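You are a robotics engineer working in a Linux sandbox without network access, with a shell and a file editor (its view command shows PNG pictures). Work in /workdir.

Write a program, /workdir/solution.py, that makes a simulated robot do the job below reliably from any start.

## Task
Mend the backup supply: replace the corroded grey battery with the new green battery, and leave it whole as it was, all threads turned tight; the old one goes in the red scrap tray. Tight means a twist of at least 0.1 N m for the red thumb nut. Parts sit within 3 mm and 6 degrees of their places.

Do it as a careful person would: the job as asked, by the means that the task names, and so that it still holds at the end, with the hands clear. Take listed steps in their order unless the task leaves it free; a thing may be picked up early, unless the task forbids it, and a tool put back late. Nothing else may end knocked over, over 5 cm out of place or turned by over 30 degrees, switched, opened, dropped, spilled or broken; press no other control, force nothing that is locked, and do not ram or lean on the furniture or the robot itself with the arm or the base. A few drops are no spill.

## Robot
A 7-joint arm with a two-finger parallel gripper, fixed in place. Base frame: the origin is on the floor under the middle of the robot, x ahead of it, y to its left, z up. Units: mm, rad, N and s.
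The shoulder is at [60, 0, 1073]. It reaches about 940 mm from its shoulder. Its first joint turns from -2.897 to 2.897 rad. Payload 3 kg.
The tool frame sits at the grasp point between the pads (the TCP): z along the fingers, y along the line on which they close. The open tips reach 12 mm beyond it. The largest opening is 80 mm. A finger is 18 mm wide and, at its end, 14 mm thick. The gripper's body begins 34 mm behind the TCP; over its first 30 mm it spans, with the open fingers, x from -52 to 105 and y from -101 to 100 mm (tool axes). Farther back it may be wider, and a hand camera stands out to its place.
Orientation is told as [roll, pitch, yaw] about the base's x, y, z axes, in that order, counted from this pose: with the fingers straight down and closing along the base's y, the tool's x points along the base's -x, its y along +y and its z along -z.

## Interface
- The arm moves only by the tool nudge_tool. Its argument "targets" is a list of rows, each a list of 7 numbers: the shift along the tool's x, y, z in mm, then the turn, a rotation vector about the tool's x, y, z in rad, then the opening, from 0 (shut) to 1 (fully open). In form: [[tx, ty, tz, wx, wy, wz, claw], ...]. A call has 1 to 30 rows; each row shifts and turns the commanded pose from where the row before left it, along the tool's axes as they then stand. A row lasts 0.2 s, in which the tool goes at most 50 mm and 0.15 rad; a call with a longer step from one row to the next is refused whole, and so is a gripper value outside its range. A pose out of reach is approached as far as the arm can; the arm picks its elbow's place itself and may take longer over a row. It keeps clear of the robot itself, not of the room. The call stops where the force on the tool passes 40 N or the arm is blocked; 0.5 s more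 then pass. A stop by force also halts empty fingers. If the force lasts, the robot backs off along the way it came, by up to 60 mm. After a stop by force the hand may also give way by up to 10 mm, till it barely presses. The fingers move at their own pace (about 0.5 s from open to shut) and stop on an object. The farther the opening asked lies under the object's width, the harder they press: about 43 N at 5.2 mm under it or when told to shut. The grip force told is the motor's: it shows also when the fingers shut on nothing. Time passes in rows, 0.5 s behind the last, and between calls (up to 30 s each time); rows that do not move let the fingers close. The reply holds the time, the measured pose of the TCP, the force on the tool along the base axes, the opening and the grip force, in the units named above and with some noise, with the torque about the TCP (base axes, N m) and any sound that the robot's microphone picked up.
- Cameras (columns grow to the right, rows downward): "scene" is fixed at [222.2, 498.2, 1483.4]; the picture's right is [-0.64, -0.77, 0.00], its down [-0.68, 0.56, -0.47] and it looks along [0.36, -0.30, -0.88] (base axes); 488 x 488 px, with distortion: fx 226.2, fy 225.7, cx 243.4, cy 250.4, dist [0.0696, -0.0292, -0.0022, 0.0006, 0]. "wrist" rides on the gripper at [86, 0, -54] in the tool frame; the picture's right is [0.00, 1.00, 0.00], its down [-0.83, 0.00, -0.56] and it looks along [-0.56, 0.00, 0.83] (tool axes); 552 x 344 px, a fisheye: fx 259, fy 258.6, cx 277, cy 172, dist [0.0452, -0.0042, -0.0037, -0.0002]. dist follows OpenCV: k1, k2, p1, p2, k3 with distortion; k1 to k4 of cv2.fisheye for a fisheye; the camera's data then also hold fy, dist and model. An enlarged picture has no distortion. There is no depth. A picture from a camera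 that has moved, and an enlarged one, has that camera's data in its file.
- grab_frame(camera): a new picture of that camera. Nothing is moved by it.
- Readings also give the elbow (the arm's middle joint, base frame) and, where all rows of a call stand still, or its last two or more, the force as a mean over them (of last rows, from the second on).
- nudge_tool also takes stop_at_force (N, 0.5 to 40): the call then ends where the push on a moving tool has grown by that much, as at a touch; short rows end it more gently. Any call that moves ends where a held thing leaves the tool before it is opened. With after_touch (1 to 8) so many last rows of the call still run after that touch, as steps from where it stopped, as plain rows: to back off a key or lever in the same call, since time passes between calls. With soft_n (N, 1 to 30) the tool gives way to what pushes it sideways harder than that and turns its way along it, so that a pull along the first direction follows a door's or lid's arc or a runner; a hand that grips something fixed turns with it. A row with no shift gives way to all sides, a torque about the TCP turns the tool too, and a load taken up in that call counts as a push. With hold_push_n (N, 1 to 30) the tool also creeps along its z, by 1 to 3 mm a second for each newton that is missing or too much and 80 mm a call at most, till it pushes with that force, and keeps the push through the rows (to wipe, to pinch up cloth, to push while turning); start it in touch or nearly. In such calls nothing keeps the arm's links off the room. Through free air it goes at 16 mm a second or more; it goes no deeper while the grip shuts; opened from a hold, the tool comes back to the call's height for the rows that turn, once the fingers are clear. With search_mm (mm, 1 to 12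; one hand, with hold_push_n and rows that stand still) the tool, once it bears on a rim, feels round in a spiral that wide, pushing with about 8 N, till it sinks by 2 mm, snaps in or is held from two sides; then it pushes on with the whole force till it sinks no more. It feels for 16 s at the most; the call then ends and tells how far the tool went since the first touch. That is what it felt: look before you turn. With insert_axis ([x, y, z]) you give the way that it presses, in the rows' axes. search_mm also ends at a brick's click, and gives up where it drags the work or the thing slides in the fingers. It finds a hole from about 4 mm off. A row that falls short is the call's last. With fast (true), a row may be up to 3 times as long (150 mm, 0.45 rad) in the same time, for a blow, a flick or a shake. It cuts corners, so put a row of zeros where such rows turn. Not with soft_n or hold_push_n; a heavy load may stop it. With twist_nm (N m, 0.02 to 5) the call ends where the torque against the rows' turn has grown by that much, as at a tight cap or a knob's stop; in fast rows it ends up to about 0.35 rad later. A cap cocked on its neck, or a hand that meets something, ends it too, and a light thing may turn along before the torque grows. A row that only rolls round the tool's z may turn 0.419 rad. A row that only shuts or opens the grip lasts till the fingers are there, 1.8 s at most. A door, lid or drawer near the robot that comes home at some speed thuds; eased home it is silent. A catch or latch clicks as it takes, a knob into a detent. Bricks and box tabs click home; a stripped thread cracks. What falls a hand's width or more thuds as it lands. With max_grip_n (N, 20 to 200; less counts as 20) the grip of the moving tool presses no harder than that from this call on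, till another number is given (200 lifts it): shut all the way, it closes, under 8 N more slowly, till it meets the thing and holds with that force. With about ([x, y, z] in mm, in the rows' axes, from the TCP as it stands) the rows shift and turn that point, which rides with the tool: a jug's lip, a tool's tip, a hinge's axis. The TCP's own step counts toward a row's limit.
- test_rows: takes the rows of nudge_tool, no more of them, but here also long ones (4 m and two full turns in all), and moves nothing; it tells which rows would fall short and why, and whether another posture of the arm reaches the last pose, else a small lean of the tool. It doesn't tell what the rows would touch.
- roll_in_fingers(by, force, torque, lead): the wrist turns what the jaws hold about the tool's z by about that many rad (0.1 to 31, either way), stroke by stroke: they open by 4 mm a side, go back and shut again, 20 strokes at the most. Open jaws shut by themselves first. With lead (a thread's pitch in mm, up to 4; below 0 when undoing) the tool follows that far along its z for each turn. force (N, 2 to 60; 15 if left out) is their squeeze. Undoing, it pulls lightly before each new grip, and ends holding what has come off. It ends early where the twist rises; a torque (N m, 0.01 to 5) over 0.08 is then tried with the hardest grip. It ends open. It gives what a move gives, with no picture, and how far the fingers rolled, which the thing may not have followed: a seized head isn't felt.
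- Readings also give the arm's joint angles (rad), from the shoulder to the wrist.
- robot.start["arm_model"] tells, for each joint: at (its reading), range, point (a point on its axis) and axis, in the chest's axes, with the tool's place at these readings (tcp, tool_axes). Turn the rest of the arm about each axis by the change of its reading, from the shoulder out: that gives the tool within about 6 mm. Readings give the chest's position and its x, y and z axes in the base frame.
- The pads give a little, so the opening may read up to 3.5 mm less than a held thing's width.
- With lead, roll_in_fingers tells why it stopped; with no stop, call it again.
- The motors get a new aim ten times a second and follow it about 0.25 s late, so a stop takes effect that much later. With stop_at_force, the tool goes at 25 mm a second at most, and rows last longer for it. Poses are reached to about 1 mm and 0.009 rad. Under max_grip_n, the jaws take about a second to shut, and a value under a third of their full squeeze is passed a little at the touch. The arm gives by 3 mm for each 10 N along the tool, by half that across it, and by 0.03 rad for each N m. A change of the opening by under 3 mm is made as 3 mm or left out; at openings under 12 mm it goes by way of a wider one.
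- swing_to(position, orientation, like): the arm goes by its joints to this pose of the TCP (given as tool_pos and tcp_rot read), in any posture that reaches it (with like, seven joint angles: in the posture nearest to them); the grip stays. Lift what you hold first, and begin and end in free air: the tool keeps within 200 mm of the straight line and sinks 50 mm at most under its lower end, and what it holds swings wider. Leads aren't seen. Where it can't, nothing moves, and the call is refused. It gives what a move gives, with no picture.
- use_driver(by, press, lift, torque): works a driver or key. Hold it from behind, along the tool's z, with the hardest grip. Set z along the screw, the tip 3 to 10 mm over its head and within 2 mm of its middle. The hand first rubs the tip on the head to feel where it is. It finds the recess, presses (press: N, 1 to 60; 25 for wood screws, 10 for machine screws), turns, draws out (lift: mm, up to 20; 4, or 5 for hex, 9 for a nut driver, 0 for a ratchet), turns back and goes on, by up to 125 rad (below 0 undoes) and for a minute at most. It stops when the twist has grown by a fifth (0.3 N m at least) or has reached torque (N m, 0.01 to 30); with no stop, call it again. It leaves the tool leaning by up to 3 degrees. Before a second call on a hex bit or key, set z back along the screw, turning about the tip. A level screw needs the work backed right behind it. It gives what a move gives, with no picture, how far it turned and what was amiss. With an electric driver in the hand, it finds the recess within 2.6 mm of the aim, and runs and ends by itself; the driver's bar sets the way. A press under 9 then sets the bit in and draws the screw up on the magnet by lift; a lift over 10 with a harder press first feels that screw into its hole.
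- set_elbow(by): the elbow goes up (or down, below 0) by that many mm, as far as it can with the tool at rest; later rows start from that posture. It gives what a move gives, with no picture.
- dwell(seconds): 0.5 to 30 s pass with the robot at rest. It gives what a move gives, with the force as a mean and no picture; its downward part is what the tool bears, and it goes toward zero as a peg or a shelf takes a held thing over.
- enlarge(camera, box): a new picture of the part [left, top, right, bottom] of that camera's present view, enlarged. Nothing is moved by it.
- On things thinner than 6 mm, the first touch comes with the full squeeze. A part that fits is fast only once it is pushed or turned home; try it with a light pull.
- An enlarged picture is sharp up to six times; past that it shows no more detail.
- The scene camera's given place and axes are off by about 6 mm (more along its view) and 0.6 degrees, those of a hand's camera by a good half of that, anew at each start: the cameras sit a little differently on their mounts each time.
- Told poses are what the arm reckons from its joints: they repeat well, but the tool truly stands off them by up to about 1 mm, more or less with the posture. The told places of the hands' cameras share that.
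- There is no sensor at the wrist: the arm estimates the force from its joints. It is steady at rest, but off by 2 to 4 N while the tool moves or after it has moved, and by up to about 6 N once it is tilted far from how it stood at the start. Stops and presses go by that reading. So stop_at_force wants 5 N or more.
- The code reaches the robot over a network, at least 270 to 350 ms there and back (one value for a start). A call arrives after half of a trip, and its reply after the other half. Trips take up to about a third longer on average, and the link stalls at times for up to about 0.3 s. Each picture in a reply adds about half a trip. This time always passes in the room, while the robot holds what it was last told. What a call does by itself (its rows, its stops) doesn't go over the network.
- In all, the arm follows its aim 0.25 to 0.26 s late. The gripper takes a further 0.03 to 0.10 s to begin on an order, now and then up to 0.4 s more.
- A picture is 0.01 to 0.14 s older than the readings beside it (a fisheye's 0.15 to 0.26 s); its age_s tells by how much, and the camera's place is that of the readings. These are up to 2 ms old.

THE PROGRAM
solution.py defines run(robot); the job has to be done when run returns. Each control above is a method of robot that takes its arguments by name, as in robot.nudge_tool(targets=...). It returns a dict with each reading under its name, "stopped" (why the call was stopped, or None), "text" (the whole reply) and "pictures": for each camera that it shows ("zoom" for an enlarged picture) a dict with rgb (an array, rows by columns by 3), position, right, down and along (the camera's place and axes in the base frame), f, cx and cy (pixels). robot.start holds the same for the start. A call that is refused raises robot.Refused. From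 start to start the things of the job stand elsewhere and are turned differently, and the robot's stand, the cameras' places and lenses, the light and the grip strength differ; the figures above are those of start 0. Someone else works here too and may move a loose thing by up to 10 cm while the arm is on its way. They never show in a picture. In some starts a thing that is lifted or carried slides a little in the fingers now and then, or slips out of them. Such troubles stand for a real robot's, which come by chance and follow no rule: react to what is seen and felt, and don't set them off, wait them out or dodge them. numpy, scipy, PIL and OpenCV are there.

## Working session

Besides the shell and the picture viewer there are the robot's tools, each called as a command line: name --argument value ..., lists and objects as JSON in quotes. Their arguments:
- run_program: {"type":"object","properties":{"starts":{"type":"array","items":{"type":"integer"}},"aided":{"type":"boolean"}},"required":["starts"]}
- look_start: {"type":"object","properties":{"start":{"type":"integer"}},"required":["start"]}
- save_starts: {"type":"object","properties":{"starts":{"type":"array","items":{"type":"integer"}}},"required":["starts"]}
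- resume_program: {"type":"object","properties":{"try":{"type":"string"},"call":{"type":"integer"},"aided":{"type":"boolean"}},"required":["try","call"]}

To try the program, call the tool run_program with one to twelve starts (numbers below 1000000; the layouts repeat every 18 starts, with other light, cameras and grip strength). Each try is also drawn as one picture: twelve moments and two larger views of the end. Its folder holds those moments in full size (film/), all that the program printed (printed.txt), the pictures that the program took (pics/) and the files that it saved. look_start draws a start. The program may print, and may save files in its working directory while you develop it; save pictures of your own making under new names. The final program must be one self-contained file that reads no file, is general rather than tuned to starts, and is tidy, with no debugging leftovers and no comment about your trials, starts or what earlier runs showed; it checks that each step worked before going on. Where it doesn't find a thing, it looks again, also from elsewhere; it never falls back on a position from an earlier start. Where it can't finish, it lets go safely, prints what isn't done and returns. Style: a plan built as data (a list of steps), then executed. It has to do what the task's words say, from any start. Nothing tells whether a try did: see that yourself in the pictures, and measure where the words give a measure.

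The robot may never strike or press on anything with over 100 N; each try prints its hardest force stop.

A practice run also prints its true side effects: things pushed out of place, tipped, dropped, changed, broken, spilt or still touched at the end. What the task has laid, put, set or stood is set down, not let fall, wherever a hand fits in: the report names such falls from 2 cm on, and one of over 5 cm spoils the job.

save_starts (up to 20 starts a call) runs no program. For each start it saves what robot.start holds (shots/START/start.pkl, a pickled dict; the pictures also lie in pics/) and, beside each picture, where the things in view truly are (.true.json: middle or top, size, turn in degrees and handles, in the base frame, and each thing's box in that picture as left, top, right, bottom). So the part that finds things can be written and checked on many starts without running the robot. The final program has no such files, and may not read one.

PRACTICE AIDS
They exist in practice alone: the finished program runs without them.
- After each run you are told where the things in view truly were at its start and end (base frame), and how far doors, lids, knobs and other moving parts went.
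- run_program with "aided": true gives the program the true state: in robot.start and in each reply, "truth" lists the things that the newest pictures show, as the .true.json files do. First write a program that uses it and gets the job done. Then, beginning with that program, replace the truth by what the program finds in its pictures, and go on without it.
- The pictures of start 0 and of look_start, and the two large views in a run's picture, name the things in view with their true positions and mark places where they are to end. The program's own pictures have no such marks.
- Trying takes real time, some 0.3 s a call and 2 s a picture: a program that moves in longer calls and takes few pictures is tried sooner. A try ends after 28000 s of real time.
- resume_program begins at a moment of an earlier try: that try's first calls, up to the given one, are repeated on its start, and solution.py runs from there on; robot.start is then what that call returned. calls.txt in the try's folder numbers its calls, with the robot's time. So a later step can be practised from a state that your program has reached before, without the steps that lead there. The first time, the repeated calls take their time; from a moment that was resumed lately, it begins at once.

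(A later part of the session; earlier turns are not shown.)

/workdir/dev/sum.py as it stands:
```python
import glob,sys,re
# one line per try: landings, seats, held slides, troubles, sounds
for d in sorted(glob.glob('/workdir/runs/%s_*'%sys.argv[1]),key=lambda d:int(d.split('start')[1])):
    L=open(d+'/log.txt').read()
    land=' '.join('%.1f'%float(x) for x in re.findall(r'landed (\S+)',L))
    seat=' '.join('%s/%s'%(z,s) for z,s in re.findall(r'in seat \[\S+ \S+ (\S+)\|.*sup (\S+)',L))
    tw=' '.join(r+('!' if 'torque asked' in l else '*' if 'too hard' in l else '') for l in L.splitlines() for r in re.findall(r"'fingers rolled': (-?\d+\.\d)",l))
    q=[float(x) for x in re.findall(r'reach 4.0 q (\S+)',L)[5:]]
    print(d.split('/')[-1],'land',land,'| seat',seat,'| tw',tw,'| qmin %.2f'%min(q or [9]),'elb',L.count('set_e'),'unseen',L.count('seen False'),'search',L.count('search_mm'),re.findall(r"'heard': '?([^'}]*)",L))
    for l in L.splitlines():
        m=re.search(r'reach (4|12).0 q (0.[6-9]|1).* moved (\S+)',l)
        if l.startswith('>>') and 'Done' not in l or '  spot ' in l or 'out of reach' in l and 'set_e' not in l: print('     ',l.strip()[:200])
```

```bash
cd /workdir && python3 dev/sum.py 027 | head -80; wc -l dev/p*.py
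```

```text
027_start18 land 0.2 0.1 0.5 0.4 0.3 7.8 0.4 5.1 | seat -0.0/95 0.1/85 0.1/97 -0.8/96 | tw -17.8 -15.7 -6.2 20.2 12.7 4.8! 2.0 0.0! 2.0 0.0! 0.0! | qmin 0.78 elb 11 unseen 0 search 1 ['pop', 'snap']
027_start20 land -0.0 -0.1 0.5 0.1 -0.1 0.0 0.6 -0.2 6.8 | seat -0.6/87 0.2/94 -0.0/98 -1.0/96 | tw -16.5 -15.7 -6.2 17.8 15.2 4.6! 0.0! | qmin 0.78 elb 24 unseen 0 search 1 ['pop', 'snap']
027_start21 land 0.1 0.4 0.4 0.8 -0.1 1.1 0.0 3.9 | seat -0.6/95 0.3/92 0.1/98 -0.4/98 | tw -16.5 -15.7 -6.2 19.8 13.1 4.9! 0.0! | qmin 0.13 elb 19 unseen 0 search 0 ['pop', 'snap']
      spot supply False None (0.5s)
      >>  Tried to lift off the cover, but the part has slipped out of the fingers.
      spot old battery True [622.9 -306.0 744.0|-0.0 0.0 123.3] (15.4s)
      >>  Tried to put the cover on, but the part has slipped out of the fingers.
      spot old battery True [623.0 -306.1 744.1|-0.0 0.0 123.2] (13.7s)
027_start23 land 0.0 -0.3 1.0 0.2 0.4 0.2 0.7 0.3 | seat 0.1/96 0.1/91 0.0/99 | tw -17.8 -15.7 -6.2 | qmin 0.00 elb 13 unseen 0 search 0 ['pop', 'snap', 'thud']
      >>  Tried to put the cover on, but the part has slipped out of the fingers.
      >>  Tried to turn the thumb nut on tight, but the part has slipped out of the fingers.
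      spot nut True [595.5 328.3 797.1|-90.0 0.0 -79.2] (16.5s)
      >>  Tried to turn the thumb nut on tight, but the nut lies where the fingers cannot get at it.
      >>  Tried to turn the thumb nut on tight, but the nut lies where the fingers cannot get at it.
      >>  Tried to turn the thumb nut on tight, but the nut lies where the fingers cannot get at it.
      >>  Tried to turn the thumb nut on tight, but the nut lies where the fingers cannot get at it.
      >>  Not done: turn the thumb nut on tight; make sure of the old battery in the tray; take the hand clear.
027_start24 land 0.2 0.5 -0.2 0.3 0.2 1.0 0.7 | seat -0.3/96 0.1/94 0.1/98 | tw -17.2 -15.7 -12.5 | qmin 0.00 elb 5 unseen 0 search 0 ['pop', 'thud', 'snap']
      >>  Tried to put the new battery in, but the part has slipped out of the fingers.
      >>  Tried to turn the thumb nut on tight, but the nut lies where the fingers cannot get at it.
      >>  Tried to turn the thumb nut on tight, but the nut lies where the fingers cannot get at it.
      >>  Tried to turn the thumb nut on tight, but the nut lies where the fingers cannot get at it.
      >>  Tried to turn the thumb nut on tight, but the nut lies where the fingers cannot get at it.
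      >>  Tried to turn the thumb nut on tight, but the nut lies where the fingers cannot get at it.
      >>  Not done: turn the thumb nut on tight; make sure of the old battery in the tray; take the hand clear.
027_start27 land 0.1 -0.4 0.1 0.6 0.5 1.3 3.1 4.5 | seat -0.2/90 0.1/89 0.0/100 -0.2/96 | tw -17.2 -15.7 -6.2 20.2 12.7 4.9! 0.0! | qmin 0.71 elb 23 unseen 0 search 1 ['pop', 'snap']
027_start29 land 0.2 -0.0 0.2 0.7 0.1 0.2 1.9 0.4 5.4 | seat -0.2/86 0.2/92 0.0/98 -0.3/92 | tw -17.6 -15.5 -6.4 21.1 11.8 4.8! 1.0! 0.0! | qmin 0.00 elb 13 unseen 0 search 0 ['pop', 'snap']
      >>  Tried to put the new battery in, but the part has slipped out of the fingers.
      >>  Tried to turn the thumb nut on tight, but the fingers missed the nut.
027_start30 land 0.2 0.1 0.7 0.5 0.1 0.5 -0.1 4.8 | seat 0.3/94 0.2/89 0.0/97 -0.3/98 | tw -17.8 -15.7 -6.2 20.0 12.9 4.9! 0.0! | qmin 0.67 elb 17 unseen 0 search 0 ['pop', 'snap']
027_start31 land 0.0 0.2 -0.2 0.6 0.3 1.1 -0.1 5.2 | seat -0.4/97 0.0/93 0.0/98 -0.6/100 | tw -17.8 -15.7 -9.4 19.7 13.2 4.7! 2.0 0.0! 2.0 0.0! 0.0! | qmin 0.25 elb 12 unseen 0 search 0 ['pop', 'snap']
      >>  Tried to put the cover on, but the part has slipped out of the fingers.
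027_start33 land 0.3 0.2 -0.1 0.5 0.2 1.1 -0.3 4.5 | seat -0.3/89 0.3/92 0.1/95 -0.4/96 | tw -16.5 -15.7 -6.2 17.2 15.7 4.9! 0.0! | qmin 0.67 elb 11 unseen 0 search 0 ['pop', 'snap']
027_start34 land 0.5 0.5 0.2 0.2 0.1 0.8 3.3 3.9 | seat -0.4/95 0.3/91 0.1/98 -0.3/100 | tw -16.7 -15.7 -6.2 19.7 13.2 4.7! 0.0! | qmin 0.00 elb 15 unseen 0 search 1 ['pop', 'snap']
027_start35 land 0.5 0.4 0.1 -0.1 0.7 1.2 0.3 5.1 | seat 0.0/89 0.2/94 0.1/100 -0.5/96 | tw -16.4 -15.7 -6.2 20.2 12.7 4.8! 0.0! | qmin 0.21 elb 18 unseen 0 search 0 ['pop', 'snap']
      spot supply False [500.6 40.3 732.8|-0.1 -0.1 -81.2] (0.7s)
      >>  Tried to find the supply, but the supply is not where it was seen.
      spot supply False [500.5 40.5 732.9|-0.2 0.0 -81.1] (0.7s)
      >>  Tried to find the supply, but the supply is not where it was seen.
  280 dev/p1_geometry.py
  299 dev/p2_vision.py
  148 dev/p3_arm.py
   91 dev/p4_grasps.py
  330 dev/p5_workplace.py
  356 dev/p6_job.py
 1504 total
```

```bash
cd /workdir && cat dev/p1_geometry.py dev/p2_vision.py
```

```text
"""Replace the battery of the backup supply.

The parts are known by their shapes and colours. Each is found by matching its model to the
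pictures, measured again just before it is touched, and measured once more in the fingers.
Poses are 4x4 matrices in the base frame; units are mm, rad and N.
"""
import collections
import contextlib
import functools
import itertools

import cv2
import numpy as np
from scipy import ndimage
from scipy.spatial import ConvexHull
from scipy.spatial.transform import Rotation

BENCH = 740.0
DOWN = np.diag([-1.0, 1.0, -1.0, 1.0])
X, Y, UP = (1, 0, 0), (0, 1, 0), (0, 0, 1)
FACES, RIDGES = ([up for up in itertools.product((0, 1, -1), repeat=3) if np.abs(up).sum() == n] for n in (1, 2))


class Trouble(Exception):
    """Something went wrong that another attempt may mend."""


MISHAPS = (Trouble, ValueError, ArithmeticError, LookupError, cv2.error)


def cheapest(options, extra=lambda value: 0.0):
    """Of (cost, value) options, the least cost plus extra(value) and its value; (inf, None) if none will do."""
    best = (np.inf, None)
    for cost, value in sorted(options, key=lambda option: option[0]):
        if cost >= best[0]:
            break
        best = min(best, (cost + extra(value), value), key=lambda option: option[0])
    return best


# ---------------------------------------------------------------- geometry

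def frame(position=(0, 0, 0), rotvec=(0, 0, 0)):
    pose = np.eye(4)
    pose[:3, :3] = Rotation.from_rotvec(rotvec).as_matrix()
    pose[:3, 3] = position
    return pose


def shift(x=0.0, y=0.0, z=0.0):
    return frame((x, y, z))


def turn(x=0.0, y=0.0, z=0.0):
    return frame(rotvec=(x, y, z))


def standing(x, y, yaw, z=BENCH):
    return frame((x, y, z), (0, 0, yaw))


def raised(pose, by):
    return shift(z=by) @ pose


def upended(up):
    """The least turn that makes this direction point up."""
    up = unit(np.array(up, float))
    axis = unit(np.cross(up, UP)) if abs(up[2]) < 1 - 1e-9 else np.array(X)
    return turn(*axis * np.arccos(np.clip(up[2], -1, 1)))


def inverse(pose):
    return np.linalg.inv(pose)


def carry(pose, points):
    return np.asarray(points, float) @ pose[:3, :3].T + pose[:3, 3]


def rotvec_of(pose):
    return Rotation.from_matrix(pose[:3, :3]).as_rotvec()


def heading(pose):
    return np.arctan2(pose[1, 0], pose[0, 0])


def tilt_of(pose):
    return np.arccos(np.clip(pose[2, 2], -1, 1))


def face_up(pose):
    """The axis of a part that points most nearly up."""
    return max(FACES, key=lambda face: pose[2, :3] @ face)


def wrap(angle):
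    return (angle + np.pi) % (2 * np.pi) - np.pi


def unit(vectors):
    return vectors / (np.linalg.norm(vectors, axis=-1, keepdims=True) + 1e-12)


def apart(a, b):
    """Distance and angle between two poses."""
    return np.linalg.norm(a[:3, 3] - b[:3, 3]), np.linalg.norm(rotvec_of(inverse(a) @ b))


# ---------------------------------------------------------------- models of the parts

TABLE, DARK, GREY, WHITE, RED, GREEN, YELLOW, BLUE, UNKNOWN = range(9)


class Solid:
    """A convex piece of one colour, with points along its edges; `traced` edges are looked for in pictures."""

    def __init__(self, corners, colour, traced=True):
        self.corners = np.array(corners, float)
        self.colour, self.traced = colour, traced
        self.planes = np.unique(np.round(ConvexHull(self.corners).equations, 5) + 0.0, axis=0)
        on_plane = np.abs(self.corners @ self.planes[:, :3].T + self.planes[:, 3]) < 0.01
        samples = [np.zeros((0, 12))]
        for a, b in itertools.combinations(range(len(self.planes)), 2):
            ends = self.corners[on_plane[:, a] & on_plane[:, b]]
            if len(ends) != 2 or np.linalg.norm(ends[1] - ends[0]) < 0.8:
                continue
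            count = int(np.ceil(np.linalg.norm(ends[1] - ends[0]) / 1.5))
            points = ends[0] + np.outer((np.arange(count) + 0.5) / count, ends[1] - ends[0])
            sides = np.r_[unit(ends[1] - ends[0]), self.planes[a, :3], self.planes[b, :3]]
            samples.append(np.c_[points, np.tile(sides, (count, 1))])
        self.edges = np.vstack(samples)

    def hit(self, origin, rays):
        """Distance along each ray to the solid (inf on a miss) and the normal there."""
        slope = rays @ self.planes[:, :3].T
        slope[np.abs(slope) < 1e-9] = 1e-9
        t = -(origin @ self.planes[:, :3].T + self.planes[:, 3]) / slope
        entry = np.where(slope < 0, t, -np.inf)
        near, far = entry.max(1), np.where(slope > 0, t, np.inf).min(1)
        return np.where((near < far) & (near > 0), near, np.inf), self.planes[entry.argmax(1), :3]


def box(x, y, z, colour, bevel=0.0, traced=True):
    """A box between the given bounds; the bevel takes off its upper edges."""
    corners = list(itertools.product(x, y, (z[0], z[1] - bevel)))
    if bevel:
        corners += itertools.product((x[0] + bevel, x[1] - bevel), (y[0] + bevel, y[1] - bevel), z[1:])
    return Solid(corners, colour, traced)


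def patch(x, y, z, colour, rounding=0.0):
    """A flat mark on a level face."""
    outline = list(itertools.product(x, y))
    if rounding:
        angles = (np.arange(16) + 0.5) * np.pi / 8
        outline = [((x[1] - rounding if np.cos(a) > 0 else x[0] + rounding) + 1.02 * rounding * np.cos(a),
                    (y[1] - rounding if np.sin(a) > 0 else y[0] + rounding) + 1.02 * rounding * np.sin(a))
                   for a in angles]
    return Solid([(*p, h) for p in outline for h in (z - 0.3, z + 0.1)], colour)


def lathe(x, profile, colour, sides=20):
    """A body of revolution about an upright axis at (x, 0), from (radius, height) pairs."""
    angles = np.arange(sides) * 2 * np.pi / sides
    return Solid([(x + r * np.cos(a), r * np.sin(a), z) for r, z in profile for a in angles], colour)


def battery_shape(lid):
    return (box((-48.5, 48.5), (-21.5, 21.5), (44, 52), lid, bevel=1),
            box((-48.5, 48.5), (-21.5, 21.5), (0, 44), DARK),
            patch((-4, 40), (-8, 8), 52, WHITE),
            patch((-42, -22), (-19, -5), 52, RED),
            patch((-42, -22), (5, 19), 52, BLUE),
            box((-37, -27), (-14.5, -9.5), (52, 52.6), UNKNOWN, traced=False),
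            box((-37, -27), (9.5, 14.5), (52, 52.6), UNKNOWN, traced=False),
            box((-35.5, 35.5), (-21.6, -21.5), (4, 39), UNKNOWN, traced=False))


def outlet_shape(y):
    return (patch((69.5, 103), (y - 16, y + 16), 48.5, WHITE, rounding=10),
            patch((83.1, 88.9), (y - 10.1, y - 4.3), 48.6, DARK, rounding=2.9),
            patch((77.9, 80.7), (y - 0.3, y + 9.1), 48.6, DARK),
            patch((91.4, 94.4), (y + 0.7, y + 8.2), 48.6, DARK))


SHAPES = {
    "supply": (box((-120, 120), (-62.5, 62.5), (0, 48), DARK), *outlet_shape(-25), *outlet_shape(25),
               box((-81.5, -62.5), (-40.2, -26.9), (48, 56), RED),
               box((-81.5, -62.5), (26.9, 40.2), (48, 56), BLUE),
               lathe(27, [(5, 48), (5, 92)], GREY, sides=12),
               lathe(27, [(2.7, 92), (2.7, 101.5), (1.8, 103)], GREY, sides=12)),
    "cover": (box((-75, 75), (-51, 51), (0, 47), GREY),
              box((-33.4, 17.4), (-8.1, 8.1), (47, 65), GREY, bevel=2),
              lathe(57, [(2.9, 46.8), (2.9, 47.1)], DARK, sides=12)),
    "nut": (lathe(0, [(8.1, 0), (9, 1), (9, 13.7), (7.5, 15)], RED),),
    "link": (box((-9, 9), (-40, 40), (27, 41), YELLOW, bevel=2.3),
             box((-8.2, 8.2), (-39.4, -28.6), (8, 27), YELLOW),
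             box((-8.2, 8.2), (28.6, 39.4), (8, 27), YELLOW),
             box((-6, 6), (-36.5, -31), (0, 8), UNKNOWN, traced=False),
             box((-6, 6), (31, 36.5), (0, 8), UNKNOWN, traced=False)),
    "old battery": battery_shape(GREY),
    "new battery": battery_shape(GREEN),
    "tray": (box((-61, 61), (-76, 76), (0, 4), RED, traced=False),
             box((-65, -61.2), (-80, 80), (0, 24.6), RED), box((61.2, 65), (-80, 80), (0, 24.6), RED),
             box((-65, 65), (-80, -76.2), (0, 24.6), RED), box((-65, 65), (76.2, 80), (0, 24.6), RED)),
}

PITCH = 1.0  # of the stud's thread
TRAY_INSIDE = np.array([61.0, 76.0])
SEATS = {"cover": shift(-30, 0, 48), "nut": shift(27, 0, 95), "link": shift(-72, 0, 48.2),
         "old battery": shift(-40, 0, 20.2), "new battery": shift(-40, 0, 20.2)}


@functools.lru_cache(maxsize=None)
def assembly(seated):
    """The supply as it looks with these parts in their seats."""
    shown = [name for name in sorted(seated) if "cover" not in seated or name in ("cover", "nut")]
    return SHAPES["supply"] + tuple(Solid(carry(SEATS[name], solid.corners), solid.colour, solid.traced)
                                    for name in shown for solid in SHAPES[name])


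@functools.lru_cache(maxsize=None)
def finger_shape(opening):
    """The two fingers, in the tool frame."""
    sections = [[(7.5, 0.5, 15, 11), (7.5, 0.5, 15, -9)], [(8, 6, 16, -1), (9, 18, 33, -22), (10, 16, 34, -45)]]
    return tuple(Solid([(x, side * (opening / 2 + y), z) for half, near, far, z in piece
                        for x in (-half, half) for y in (near, far)], UNKNOWN, traced=False)
                 for piece in sections for side in (-1, 1))


@functools.lru_cache(maxsize=None)
def hand_shape(opening):
    return finger_shape(opening) + (box((-52, 105), (-101, 101), (-90, -34), UNKNOWN, traced=False),)


@functools.lru_cache(maxsize=None)
def corners_of(solids):
    return np.vstack([solid.corners for solid in solids])


@functools.lru_cache(maxsize=None)
def ball_of(solids):
    """Centre and radius of a ball round the solids."""
    corners = corners_of(solids)
    centre = (corners.min(0) + corners.max(0)) / 2
    return centre, np.linalg.norm(corners - centre, axis=1).max()


@functools.lru_cache(maxsize=None)
def skeleton_of(solids):
    return np.vstack([corners_of(solids)] + [solid.edges[2::5, :3] for solid in solids])


def middle_of(solids, pose):
    return carry(pose, ball_of(solids)[0])


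def resting(solids, pose, level=BENCH):
    """The pose moved up or down till the solids touch this level."""
    return raised(pose, level - carry(pose, corners_of(solids))[:, 2].min())


def squared(solids, pose):
    """The pose turned about the middle of the solids till one of their faces is level."""
    pivot = shift(*middle_of(solids, pose))
    return pivot @ upended(pose[:3, :3] @ face_up(pose)) @ inverse(pivot) @ pose


def gap(a, b):
    """About how far apart two (solids, pose) bodies are; below zero where they overlap."""
    between_balls = np.linalg.norm(middle_of(*a) - middle_of(*b)) - ball_of(a[0])[1] - ball_of(b[0])[1]
    if between_balls > 20:
        return between_balls
    least = np.inf
    for (solids, pose), (others, other_pose) in ((a, b), (b, a)):
        points = carry(inverse(other_pose) @ pose, skeleton_of(solids)).T
        least = min(least, *((s.planes[:, :3] @ points + s.planes[:, 3:]).max(0).min() for s in others))
    return least


# ---------------------------------------------------------------- pictures

PAINT = np.array([[130, 160, 135], [52, 52, 54], [125, 127, 130], [205, 205, 195], [150, 38, 36],
                  [38, 120, 58], [180, 140, 25], [48, 85, 150], [110, 110, 110]], float)
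TINT_SPREAD = np.array([0.065, 0.13, 0.075, 0.08, 0.3, 0.24, 0.3, 0.25])
BRIGHTNESS = np.array([[70, 190], [0, 70], [62, 175], [165, 300], [25, 125], [28, 120], [50, 160], [45, 160]])
BLOOM = 0.23  # pixels by which a bright face spreads over a dark one


def tint_of(rgb):
    """Red and blue against green, whatever the brightness."""
    logs = np.log(rgb + 10)
    return logs[..., ::2] - logs[..., 1:2]


def level_of(rgb):
    return np.log(rgb.mean(-1, keepdims=True) + 10)


class View:
    """A picture with its camera. `mount` corrects the told camera pose, in the camera's axes."""

    def __init__(self, picture, mount=None):
        self.told = np.eye(4)
        axes = np.array([picture["right"], picture["down"], picture["along"]], float).T
        self.told[:3, :3] = Rotation.from_matrix(axes).as_matrix()
        self.told[:3, 3] = picture["position"]
        self.remount(np.eye(4) if mount is None else mount)
        self.focal = np.array([picture["f"], picture.get("fy", picture["f"])], float)
        self.centre = np.array([picture["cx"], picture["cy"]], float)
        self.fisheye = picture.get("model") == "fisheye"
        self.dist = np.array(picture.get("dist", np.zeros(5)), float)
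        self.raw = np.asarray(picture["rgb"], np.float32)
        self.height, self.width = self.raw.shape[:2]
        self.rgb = cv2.GaussianBlur(self.raw, (0, 0), 0.6)
        self.hand = []
        self.balance()

    def remount(self, mount):
        self.pose = self.told @ mount
        self.eye = self.pose[:3, 3]

    def distort(self, xy):
        r2 = np.minimum((xy ** 2).sum(-1, keepdims=True), 100.0 if self.fisheye else 3.0)
        if self.fisheye:
            radius = np.linalg.norm(xy, axis=-1, keepdims=True) + 1e-9
            theta = np.arctan(radius)
            return xy / radius * theta * np.polyval(np.r_[self.dist[3::-1], 1], theta ** 2)
        k1, k2, p1, p2, k3 = self.dist
        x, y = xy[..., :1], xy[..., 1:]
        skew = np.concatenate([2 * p1 * x * y + p2 * (r2 + 2 * x * x), p1 * (r2 + 2 * y * y) + 2 * p2 * x * y], -1)
        return xy * (1 + r2 * (k1 + r2 * (k2 + r2 * k3))) + skew

    def project(self, points):
        local = (points - self.eye) @ self.pose[:3, :3]
        xy = np.clip(local[..., :2] / np.maximum(local[..., 2:], 1e-3), -8, 8)
        return np.where(local[..., 2:] > 1, self.distort(xy) * self.focal + self.centre, -1000.0)

    def rays(self, pixels):
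        goal = (np.asarray(pixels, float) - self.centre) / self.focal
        if self.fisheye:
            radius = np.linalg.norm(goal, axis=-1, keepdims=True) + 1e-9
            theta = radius
            for _ in range(6):
                theta = radius / np.polyval(np.r_[self.dist[3::-1], 1], np.minimum(theta, 1.5) ** 2)
            local = np.concatenate([goal / radius * np.sin(theta), np.cos(theta)], -1)
        else:
            xy = goal
            for _ in range(12):
                xy = xy + 0.8 * (goal - self.distort(xy))
            local = np.concatenate([xy, np.ones_like(xy[..., :1])], -1)
        return unit(local) @ self.pose[:3, :3].T

    def inside(self, pixels, margin=2):
        ok = ((pixels >= margin) & (pixels <= np.array([self.width, self.height]) - 1 - margin)).all(-1)
        if self.fisheye:
            ok &= np.linalg.norm(pixels - self.centre, axis=-1) < 0.5 * self.width - margin
        return ok

    def sample(self, pixels):
        flat = pixels.reshape(len(pixels), -1, 2).astype(np.float32)
        colours = cv2.remap(self.rgb, flat, None, cv2.INTER_LINEAR, borderMode=cv2.BORDER_REPLICATE)
        return colours.reshape(*pixels.shape[:-1], 3)

    def balance(self):
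        """Take out exposure and colour cast, by the pale green of the bench."""
        pixels = np.mgrid[:self.width:4, :self.height:4].reshape(2, -1).T
        rays, rgb = self.rays(pixels), self.rgb[pixels[:, 1], pixels[:, 0]]
        spots = self.eye + rays * (BENCH - self.eye[2]) / np.minimum(rays[:, 2:], -1e-3)
        rgb = rgb[(np.linalg.norm(spots[:, :2], axis=1) < 1100) & (rgb[:, 1] > 70)]
        tint = tint_of(rgb)
        rgb = rgb[(tint.sum(1) < -0.2) & (tint.max(1) < -0.02) & (tint.min(1) > -0.45)]
        if len(rgb) > 150:
            self.rgb *= (PAINT[TABLE] / np.median(rgb, axis=0)).astype(np.float32)

    def colours(self, points):
        """How likely each colour is where these points are seen, and whether they are in sight."""
        pixels = self.project(points)
        rgb = self.sample(pixels)
        off = np.linalg.norm(tint_of(rgb)[..., None, :] - tint_of(PAINT[:UNKNOWN]), axis=-1) / TINT_SPREAD
        level = level_of(rgb)
        dim = (level - np.clip(level, *np.log(BRIGHTNESS.T + 10))) / 0.12
        likely = np.exp(-0.5 * (off ** 2 + dim ** 2))
        sight = self.inside(pixels)
        sight[sight] = cast(self.eye, unit(points[sight] - self.eye), self.hand)[3] < 0
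        return (likely / (likely.sum(-1, keepdims=True) + 0.03)).astype(np.float32), sight


def cast(origin, rays, bodies):
    """Trace rays through (solids, pose) bodies to the bench: depth, colour, upward normal, body."""
    depth = np.where(rays[:, 2] < -1e-3, (BENCH - origin[..., 2]) / np.minimum(rays[:, 2], -1e-3), 1e5)
    colour = np.where(depth < 1e5, TABLE, UNKNOWN)
    upward, owner = np.ones(len(rays)), np.full(len(rays), -1)
    for index, (solids, pose) in enumerate(bodies):
        start, along = carry(inverse(pose), origin), rays @ pose[:3, :3]
        for solid in solids:
            centre, radius = ball_of((solid,))
            close = np.flatnonzero((along @ (centre - start)) ** 2 > np.sum((centre - start) ** 2) - radius ** 2)
            t, normal = solid.hit(start, along[close])
            nearer = t < depth[close]
            hits = close[nearer]
            depth[hits], colour[hits], owner[hits] = t[nearer], solid.colour, index
            upward[hits] = normal[nearer] @ pose[2, :3]
    return depth, colour, upward, owner


# ---------------------------------------------------------------- measuring by edges

class Outline:
    """The edges of a body that a view should show, and where the picture has them."""

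    def __init__(self, view, solids, pose, others):
        self.view = view
        edges = np.vstack([solid.edges for solid in solids if solid.traced])
        toward = carry(inverse(pose), view.eye) - edges[:, :3]
        front_a, front_b = (toward * edges[:, 6:9]).sum(1) > 0, (toward * edges[:, 9:]).sum(1) > 0
        sharp = (edges[:, 6:9] * edges[:, 9:]).sum(1) < 0.5
        traced = (front_a != front_b) | (front_a & front_b & sharp)
        edges = edges[traced]
        points = carry(pose, edges[:, :3])
        pixels = view.project(points)
        _, spaced = np.unique(np.floor(pixels / 2.5), axis=0, return_index=True)
        keep = spaced[view.inside(pixels[spaced], 4)]
        edges, points, pixels = edges[keep], points[keep], pixels[keep]
        tangent = unit(view.project(points + 0.2 * edges[:, 3:6] @ pose[:3, :3].T) - pixels)
        normal = tangent[:, ::-1] * [1, -1]
        rays = np.vstack([unit(points - view.eye), view.rays(pixels - 2 * normal), view.rays(pixels + 2 * normal)])
        depth, colour, upward, owner = (a.reshape(3, -1) for a in cast(view.eye, rays, [(solids, pose)] + others))
        distance = np.linalg.norm(points - view.eye, axis=1)
        shade = PAINT[colour] * (0.62 + 0.38 * np.clip(upward, 0, 1))[..., None]
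        tint, level = tint_of(PAINT[colour[2]]) - tint_of(PAINT[colour[1]]), level_of(shade[2]) - level_of(shade[1])
        crease = (front_a & front_b)[traced][keep] & (colour[1] != DARK)
        same_light = (owner[1:] == 0).all(0) & (np.abs(upward[1] - upward[2]) < 0.05)
        level = np.where((crease | same_light)[:, None], level, level - np.clip(level, -0.45, 0.45))
        step = np.c_[2 * tint, level]
        hidden = (depth[0] < distance - 0.6) | ((owner[1:] > 0) & (depth[1:] < distance - 3)).any(0)
        keep = ~hidden & (np.linalg.norm(step, axis=1) > 0.2) & (colour[1:] != UNKNOWN).all(0)
        self.points, self.normal, self.step = edges[keep, :3], normal[keep], step[keep]
        self.scale = view.focal[0] / distance[keep]

    def search(self, pose, reach):
        """Look along each edge's normal, `reach` mm either way, for the expected change of colour."""
        self.pixels = self.view.project(carry(pose, self.points))
        self.found = np.zeros(len(self.points), bool)
        if not len(self.points):
            return
        span = np.clip(reach * self.scale, 2.0, 20.0)[:, None]
        offsets = np.arange(-span.max() - 2, span.max() + 2.01, 0.5)
        line = self.pixels[:, None] + offsets[:, None] * self.normal[:, None]
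        side = self.normal[:, None, ::-1] * [1, -1]
        profile = sum(self.view.sample(line + k * side) for k in (-1, 0, 1)) / 3
        offsets, size = offsets[3:-3], np.linalg.norm(profile[:, 4:-2] - profile[:, 2:-4], axis=2)
        look = np.concatenate([2 * tint_of(profile), level_of(profile)], -1)
        share = ((look[:, 6:] - look[:, :-6]) * self.step[:, None]).sum(2) / (self.step ** 2).sum(1, keepdims=True)
        peak = (size > np.roll(size, 1, 1)) & (size >= np.roll(size, -1, 1)) & (np.abs(offsets) < span)
        merit = peak * (share > 0.15) * (size > 2.5) * np.minimum(share, 0.6) * np.exp(-(offsets / span) ** 2)
        rows, best = np.arange(len(size)), np.clip(merit.argmax(1), 1, size.shape[1] - 2)
        a, b, c = (size[rows, best + k] for k in (-1, 0, 1))
        offset = offsets[best] + 0.25 * np.clip((a - c) / np.minimum(a - 2 * b + c, -1e-6), -1, 1)
        offset += BLOOM * np.clip(self.step[:, 2], -1, 1)
        self.pixels = self.pixels + offset[:, None] * self.normal
        self.found = merit.max(1) > 0
        self.weight = self.found * np.clip(b / 15, 0.2, 1)

    def misses(self, pose):
        return ((self.view.project(carry(pose, self.points)) - self.pixels) * self.normal).sum(1)

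    def support(self, pose):
        """The share of the expected edges that lie where the pose puts them."""
        return float(np.mean(self.found & (np.abs(self.misses(pose)) < 1.0))) if len(self.points) else 0.0


def solve(misses, weight, start, sigma, width):
    """Robust least squares, with a normal prior of the given sigma about zero."""
    x = start.copy()
    for _ in range(3):
        r = misses(x)
        slope = np.array([(misses(x + 1e-3 * d) - r) / 1e-3 for d in np.diag(sigma)]).T
        w = 0.5 * weight / (1 + (r / width) ** 2) ** 2
        normal = slope.T @ (slope * w[:, None]) + np.eye(len(x))
        x -= sigma * np.linalg.solve(normal, slope.T @ (w * r) + x / sigma)
    return x


def fit(view, solids, pose, others, sigma, reach=4.0, axes=None):
    """Refine a pose on a picture; `sigma` is its freedom along and about `axes`, upright by default."""
    x, sigma = np.zeros(6), np.array(sigma, float)
    axes = frame(middle_of(solids, pose)) if axes is None else axes

    def moved(x):
        return axes @ frame(x[:3], x[3:]) @ inverse(axes) @ pose

    for share in (1.0, 1.0, 0.5, 0.25, 0.0):
        outline = Outline(view, solids, moved(x), others)
        outline.search(moved(x), share * reach)
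        if outline.found.sum() < 12:
            return pose, 0.0
        width = max(0.8, 0.7 * share * reach * np.median(outline.scale))
        x = solve(lambda x: outline.misses(moved(x)), outline.weight, x, sigma, width)
    return moved(x), outline.support(moved(x))


# ---------------------------------------------------------------- finding by colour

def lattice(centre, cell, count):
    """A level square of points, `count` cells to each side of the centre."""
    steps = np.arange(-count, count + 1) * cell
    return np.stack(np.meshgrid(centre[0] + steps, centre[1] + steps, centre[2], indexing="ij"), -1)[:, :, 0]


def stencil(view, solids, pose, cell, others=()):
    """A level lattice through a body, and the weight of each colour that should be seen at its points."""
    centre, radius = ball_of(solids)
    points = lattice(carry(pose, centre), cell, int(1.15 * radius / cell) + 4)
    rays = unit(points - view.eye).reshape(-1, 3)
    _, colour, _, owner = (a.reshape(points.shape[:2]) for a in cast(view.eye, rays, [(solids, pose), *others]))
    around = ndimage.binary_dilation(owner == 0, iterations=3) & (owner < 0)
    masks = np.stack([around] + [(owner == 0) & (colour == k) for k in range(1, UNKNOWN)], -1)
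    weights = masks / np.sqrt(masks.sum((0, 1)) + 5)
    return points, (weights / max(weights.sum(), 1e-6)).astype(np.float32)


def likeness(view, solids, pose, others):
    """How well the colours fit a body at this pose, and the share of it that is in sight."""
    points, weights = stencil(view, solids, pose, ball_of(solids)[1] / 22, others)
    colours, sight = view.colours(points)
    seen = weights[sight].sum()
    return float((weights * colours)[sight].sum() / max(seen, 1e-6)), float(seen)


def unexplained(view, points, known):
    """The colours at a lattice's points; those that the known bodies account for count as bench."""
    colours, sight = view.colours(points)
    expected = cast(view.eye, unit(points - view.eye).reshape(-1, 3), known)[1].reshape(*sight.shape, 1)
    explained = ndimage.maximum_filter(expected == np.arange(UNKNOWN), (3, 3, 1))
    explained[..., TABLE] = True
    background = (colours * explained).sum(-1)
    colours[explained] = 0
    colours[..., TABLE] = background
    return colours, sight


def seeds(view, solids, rest, around, radius, known):
    """Places where a blob of the body's colours and size lies by itself."""
    centre, size = ball_of(solids)
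    cell = max(size / 7, radius / 110)
    points = lattice((*around[:2], carry(rest, centre)[2]), cell, int((radius + size) / cell))
    colours, sight = unexplained(view, points, known)
    colours *= sight[..., None]
    own = colours[..., sorted({solid.colour for solid in solids} - {UNKNOWN})]
    own = np.prod([ndimage.gaussian_filter(layer, 0.4 * size / cell) + 0.02 for layer in own.transpose(2, 0, 1)], 0)
    bench = ndimage.gaussian_filter(colours[..., TABLE], 1.1 * size / cell)
    merit = own * bench ** 2 * (np.linalg.norm(points[..., :2] - around[:2], axis=-1) < radius)
    peaks = (merit == ndimage.maximum_filter(merit, int(size / cell) + 1)) & (merit > 0.02 * merit.max())
    return points[peaks][np.argsort(-merit[peaks])[:5]]


def candidates(view, solids, rest, around, radius, known=()):
    """Scores and rough poses of a body that lies as `rest` does but is turned and shifted, best first."""
    centre, size = ball_of(solids)
    cell, found = size / 16, []
    for seed in seeds(view, solids, rest, around, radius, known):
        colours, sight = unexplained(view, lattice(seed, cell, int(1.15 * size / cell) + 16), known)
        colours[~sight] = 0.4
        poses, scores = [], []
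        for yaw in np.arange(36) * np.pi / 18:
            pose = turn(z=yaw) @ rest
            pose[:2, 3] += seed[:2] - carry(pose, centre)[:2]
            weights = stencil(view, solids, pose, cell)[1]
            score = sum(cv2.matchTemplate(colours[..., k], weights[..., k], cv2.TM_CCORR)
                        for k in np.flatnonzero(weights.any((0, 1))))
            best = np.array(np.unravel_index(score.argmax(), score.shape))
            poses.append(shift(*(best - len(score) // 2) * cell) @ pose)
            scores.append(score.max())
        peaks = np.flatnonzero(scores == ndimage.maximum_filter1d(scores, 7, mode="wrap"))
        found += [(scores[k], poses[k]) for k in peaks]
    return sorted(found, key=lambda entry: -entry[0])
```

```bash
cd /workdir && cat dev/p3_arm.py dev/p4_grasps.py
```

```text
# ---------------------------------------------------------------- the arm

def lean_and_yaw(tool):
    """Split a tool pose into its lean from straight down (a rotation vector) and its yaw."""
    lean = unit(np.cross([0, 0, -1], tool[:3, 2])) * np.arccos(np.clip(-tool[2, 2], -1, 1))
    return lean, heading(turn(*-lean) @ tool @ DOWN)


def angle_about(axis, start, end):
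    return np.arctan2(axis @ np.cross(start, end), start @ end)


class Arm:
    UPPER, FORE, BEND, WRIST_BACK, WRIST_IN = 326.6, 392.8, 0.212, 207.0, 88.0

    def __init__(self, robot):
        self.robot, self.reading, self.heard = robot, robot.start, ""
        model = robot.start["arm_model"]
        self.shoulder = np.add(robot.start["chest position"], model["point"][1])
        self.roll_middle, self.roll_half = np.mean(model["range"][6]), np.ptp(model["range"][6]) / 2
        self.full_stretch = self.UPPER + self.FORE
        self.opening = min(self.width, 80)

    def call(self, control, **arguments):
        try:
            reply = getattr(self.robot, control)(**arguments)
        except self.robot.Refused as refusal:
            raise Trouble(f"{control} was refused: {refusal}") from refusal
        if "tool_pos" in reply:
            self.reading = reply
        self.heard += str(reply.get("heard", ""))
        return reply

    @property
    def pose(self):
        return frame(self.reading["tool_pos"], Rotation.from_euler("xyz", self.reading["tcp_rot"]).as_rotvec()) @ DOWN

    @property
    def width(self):
        return self.reading["width"]

    @property
    def roll(self):
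        return self.reading["joint angles"][6] - self.roll_middle

    def bearing(self, point):
        return np.arctan2(point[1] - self.shoulder[1], point[0] - self.shoulder[0])

    def posture(self, tool):
        """The stretch from shoulder to wrist, and the wrist's twist, flex and roll, with the elbow straight up."""
        axis = tool[:3, 2]
        flange = tool[:3, 3] - self.WRIST_BACK * axis - self.shoulder
        hinge = unit(np.cross(UP, flange))
        for _ in range(5):
            wrist = flange - self.WRIST_IN * np.cross(axis, hinge)
            stretch, across = np.linalg.norm(wrist), unit(np.cross(UP, wrist))
            cosine = (stretch ** 2 + self.FORE ** 2 - self.UPPER ** 2) / (2 * stretch * self.FORE)
            dip = np.arccos(np.clip(cosine, -1, 1)) + self.BEND
            forearm = (np.cos(dip) * wrist + np.sin(dip) * np.cross(across, wrist)) / stretch
            normal = np.cross(forearm, axis)
            hinge = unit(normal * np.sign(normal @ across) + 0.02 * across)
        return (stretch, angle_about(forearm, across, hinge), angle_about(hinge, forearm, axis),
                wrap(angle_about(axis, hinge, tool[:3, 1]) - self.roll_middle))

    def strain(self, tool):
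        """How near a pose is to the arm's limits: 0 well inside them, inf beyond."""
        stretch, twist, flex, roll = self.posture(tool)
        spare, spare_roll = min(self.full_stretch - stretch, stretch - 230), self.roll_half - abs(roll)
        if spare < 3 or spare_roll < 0.2 or flex < -0.4:
            return np.inf
        return max(30 - spare, 0) / 8 + 6 * max(0.6 - spare_roll, 0) + 2 * max(0.5 - flex, 0) + twist ** 2

    def path(self, goal, pace, eased=True):
        """Poses along a straight line, at most `pace` apart, turning the way that the last joint allows."""
        start = self.pose
        (lean, yaw), (end_lean, end_yaw) = lean_and_yaw(start), lean_and_yaw(goal)
        swing = wrap(end_yaw - yaw)
        if abs(swing) > 0.3:
            rough = wrap(self.bearing(goal[:3, 3]) - self.bearing(start[:3, 3])) + self.roll - self.posture(goal)[3]
            swing = rough + wrap(swing - rough)
        way = goal[:3, 3] - start[:3, 3]
        count = max(np.linalg.norm(way) / pace, (abs(swing) + np.linalg.norm(end_lean - lean)) / 0.14, 0.5)
        count = int(np.ceil(count * (1.5 if eased else 1)))
        legs = int(np.ceil(count / 30))
        leg, part = np.divmod(np.linspace(0, legs, legs * int(np.ceil(count / legs)) + 1), 1)
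        return [frame(start[:3, 3] + share * way, lean + share * (end_lean - lean)) @ turn(z=yaw + share * swing) @ DOWN
                for share in (leg + (part ** 2 * (3 - 2 * part) if eased else part))[1:] / legs]

    def follow(self, poses, **options):
        """Go through these poses at the present opening; tells whether the arm was stopped."""
        steps = [inverse(a) @ b for a, b in zip([self.pose] + poses, poses)]
        rows = np.array([[*step[:3, 3], *rotvec_of(step), self.opening / 80] for step in steps])
        for chunk in np.array_split(rows, int(np.ceil(len(rows) / 30))):
            reply = self.call("nudge_tool", targets=chunk.tolist(), **options)
            if "left the tool" in (reply["stopped"] or ""):
                raise Trouble("the part has slipped out of the fingers")
            if reply["stopped"]:
                return True
            if any("out of reach" in key for key in reply):
                self.full_stretch -= 4
                raise Trouble("the pose is out of reach")
        return False

    def go(self, poses):
        if self.follow(poses):
            raise Trouble(f"the move was stopped: {self.reading['stopped']}")

    def move(self, goal, pace):
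        self.go(self.path(goal, pace))

    def trim(self, goal, point=(0, 0, 0)):
        """Take out what is left of the way to a pose, as it shows at this point of the tool."""
        for _ in range(3):
            error = carry(goal, point) - carry(self.pose, point)
            if apart(self.pose, goal)[1] > 0.018:
                self.move(goal, pace=10.0)
            elif np.linalg.norm(error * [1, 1, 0.5]) > 0.55:
                self.move(shift(*0.6 * error) @ self.pose, pace=10.0)

    def feel(self, goal, force=8.0, pace=5.0):
        """Go slowly toward a pose; tells whether something was touched on the way."""
        return self.follow(self.path(goal, pace, eased=False), stop_at_force=force)

    def press(self, force, rows):
        """Stand still and push along the fingers, giving way sideways."""
        self.follow([self.pose] * rows, hold_push_n=force, soft_n=3)

    def feel_round(self):
        """Push down and feel round in a spiral till the held part sinks."""
        self.follow([self.pose] * 5, hold_push_n=9, search_mm=4, insert_axis=(-self.pose[2, :3]).tolist())

    def grip(self, opening):
        self.opening = min(opening, 80)
        self.follow([self.pose])

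    def twirl(self, by, force, **options):
        """Turn what is between the fingers along its thread; tells why that stopped and how far it went."""
        reply = self.call("roll_in_fingers", by=by, lead=float(np.copysign(PITCH, by)), force=force, **options)
        self.opening = 0 if reply["finger_force"] > 5 else min(reply["width"], 80)
        return reply["stopped"] or "", abs(reply["fingers rolled"])

    def mind_elbow(self):
        """Bring the elbow back up where it has sagged to one side."""
        if abs(self.reading["joint angles"][2]) > 0.3:
            with contextlib.suppress(Trouble):
                self.call("set_elbow", by=150)


# ---------------------------------------------------------------- ways to hold the parts

Grasp = collections.namedtuple("Grasp", "tool width cost")  # the tool's pose is in the part's frame
SLACK = 18  # how much wider than a part the fingers open


def from_above(width, height, yaw, cost=0.0, lean=0.0, along=0.0):
    """A grasp of an upright part; a lean raises the camera's side of the hand."""
    return Grasp(shift(along, 0, height) @ turn(z=yaw) @ DOWN @ turn(y=lean), width, cost)


WELL_GRASPS = [from_above(43, 46, np.pi, 3 * abs(lean - 0.3), lean) for lean in (0.2, 0.3, 0.4)]
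USUAL_GRASPS = {
    "nut": [from_above(18, 15, k * np.pi / 6) for k in range(12)],
    "cover": [from_above(16, 62, np.pi, along=-3), from_above(16, 62, 0, cost=3, along=-3)],
    "link": [from_above(18, 39, np.pi / 2), from_above(18, 39, -np.pi / 2)],
    "old battery": WELL_GRASPS + [from_above(43, 46, np.pi, cost=1.2, lean=0.5, along=-10)],
    "new battery": WELL_GRASPS,
}
# How far a part may sit off a usual grasp, sideways and in angle.
PLAY = {"nut": (2.5, 0.08), "cover": (10, 0.2), "link": (8, 0.12), "old battery": (15, 0.3), "new battery": (12, 0.2)}

# For a part that lies badly: where it can be pinched, across which axis, how wide, and how far the TCP stays short.
BATTERY_PINCHES = [((0, 0, 26), Y, 43, 17), ((0, 0, 26), UP, 52, 12)]
PINCHES = {
    "nut": [((0, 0, 7.5), X, 18, 7.5), ((0, 0, 7.5), Y, 18, 7.5)],
    "cover": [((-8, 0, 56), Y, 16, 7)],
    "link": [((0, 0, 34), X, 18, 5), ((0, -34, 20), X, 17, 3), ((0, 34, 20), X, 17, 3),
             ((0, -12, 34), UP, 14, 8), ((0, 12, 34), UP, 14, 8)],
    "old battery": BATTERY_PINCHES,
    "new battery": BATTERY_PINCHES,
}
TIPPED = {"nut": (0, 0.2, -0.2, 0.35, -0.35, 0.5, -0.5)}  # set down so far off level, a part still falls flat


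def open_hand(width):
    return hand_shape(round(width + SLACK))


def bench_cost(name, grasp, up):
    """The cost of a grasp while this direction of the part points up: lean, and the hand's nearness to the bench."""
    lean = np.arccos(np.clip(-grasp.tool[:3, 2] @ up, -1, 1))
    room = (carry(grasp.tool, corners_of(open_hand(grasp.width))) @ up).min() - (corners_of(SHAPES[name]) @ up).min()
    return 2 * lean ** 2 + max(2.5 - room, 0) if lean < 1.4 and room > -1 else np.inf


def rests(name, grasp):
    """The ways to set a part on the bench in this grasp: cost, face up, and direction that points up."""
    for tip in TIPPED.get(name, (0,)):
        for face, up in zip(FACES, carry(turn(*tip * grasp.tool[:3, 1]), FACES)):
            cost = 8 * tip ** 2 + bench_cost(name, grasp, up)
            if cost < np.inf:
                yield cost, face, up


@functools.lru_cache(maxsize=None)
def pinches(name):
    """Grasps from all round each pinch, as far as the hand stays clear of the part."""
    found = []
    for (centre, axis, width, short), sign, k in itertools.product(PINCHES[name], (1, -1), range(60)):
        across = inverse(upended(sign * np.array(axis))) @ turn(x=np.pi / 2)
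        tool = shift(*centre) @ across @ turn(y=k * np.pi / 30) @ shift(z=-short)
        if gap((open_hand(width), tool), (SHAPES[name], np.eye(4))) > 2:
            found.append(Grasp(tool, width, np.linalg.norm(centre[:2]) / 20))
    return found


@functools.lru_cache(maxsize=None)
def turns_needed(name):
    """By the face that is up: how often a part has to be picked up and set down till it stands upright."""
    joined = [{face for _, face, _ in rests(name, grasp)} for grasp in pinches(name)]
    needed = {UP: 0}
    for count in (1, 2, 3):
        needed = {**{face: count for faces in joined if faces & set(needed) for face in faces}, **needed}
    return needed


def best_rest(name, grasp):
    """The cost and the pose on the bench that leave a part in this grasp nearest to upright."""
    cost, up = cheapest((cost + (0 if face == UP else 20 * turns_needed(name).get(face, 5)), up)
                        for cost, face, up in rests(name, grasp))
    return cost, None if up is None else resting(SHAPES[name], upended(up))


def other_grasps(name, pose, roll=0.0):
    """(cost, grasp) options for a part at any pose, by how directly they bring it upright."""
    rolled = [grasp._replace(tool=grasp.tool @ turn(x=angle)) for grasp in pinches(name) for angle in {roll, -roll}]
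    options = [(grasp.cost + bench_cost(name, grasp, pose[2, :3]), grasp) for grasp in rolled]
    return [(cost + best_rest(name, grasp)[0], grasp) for cost, grasp in options if cost < np.inf]
```

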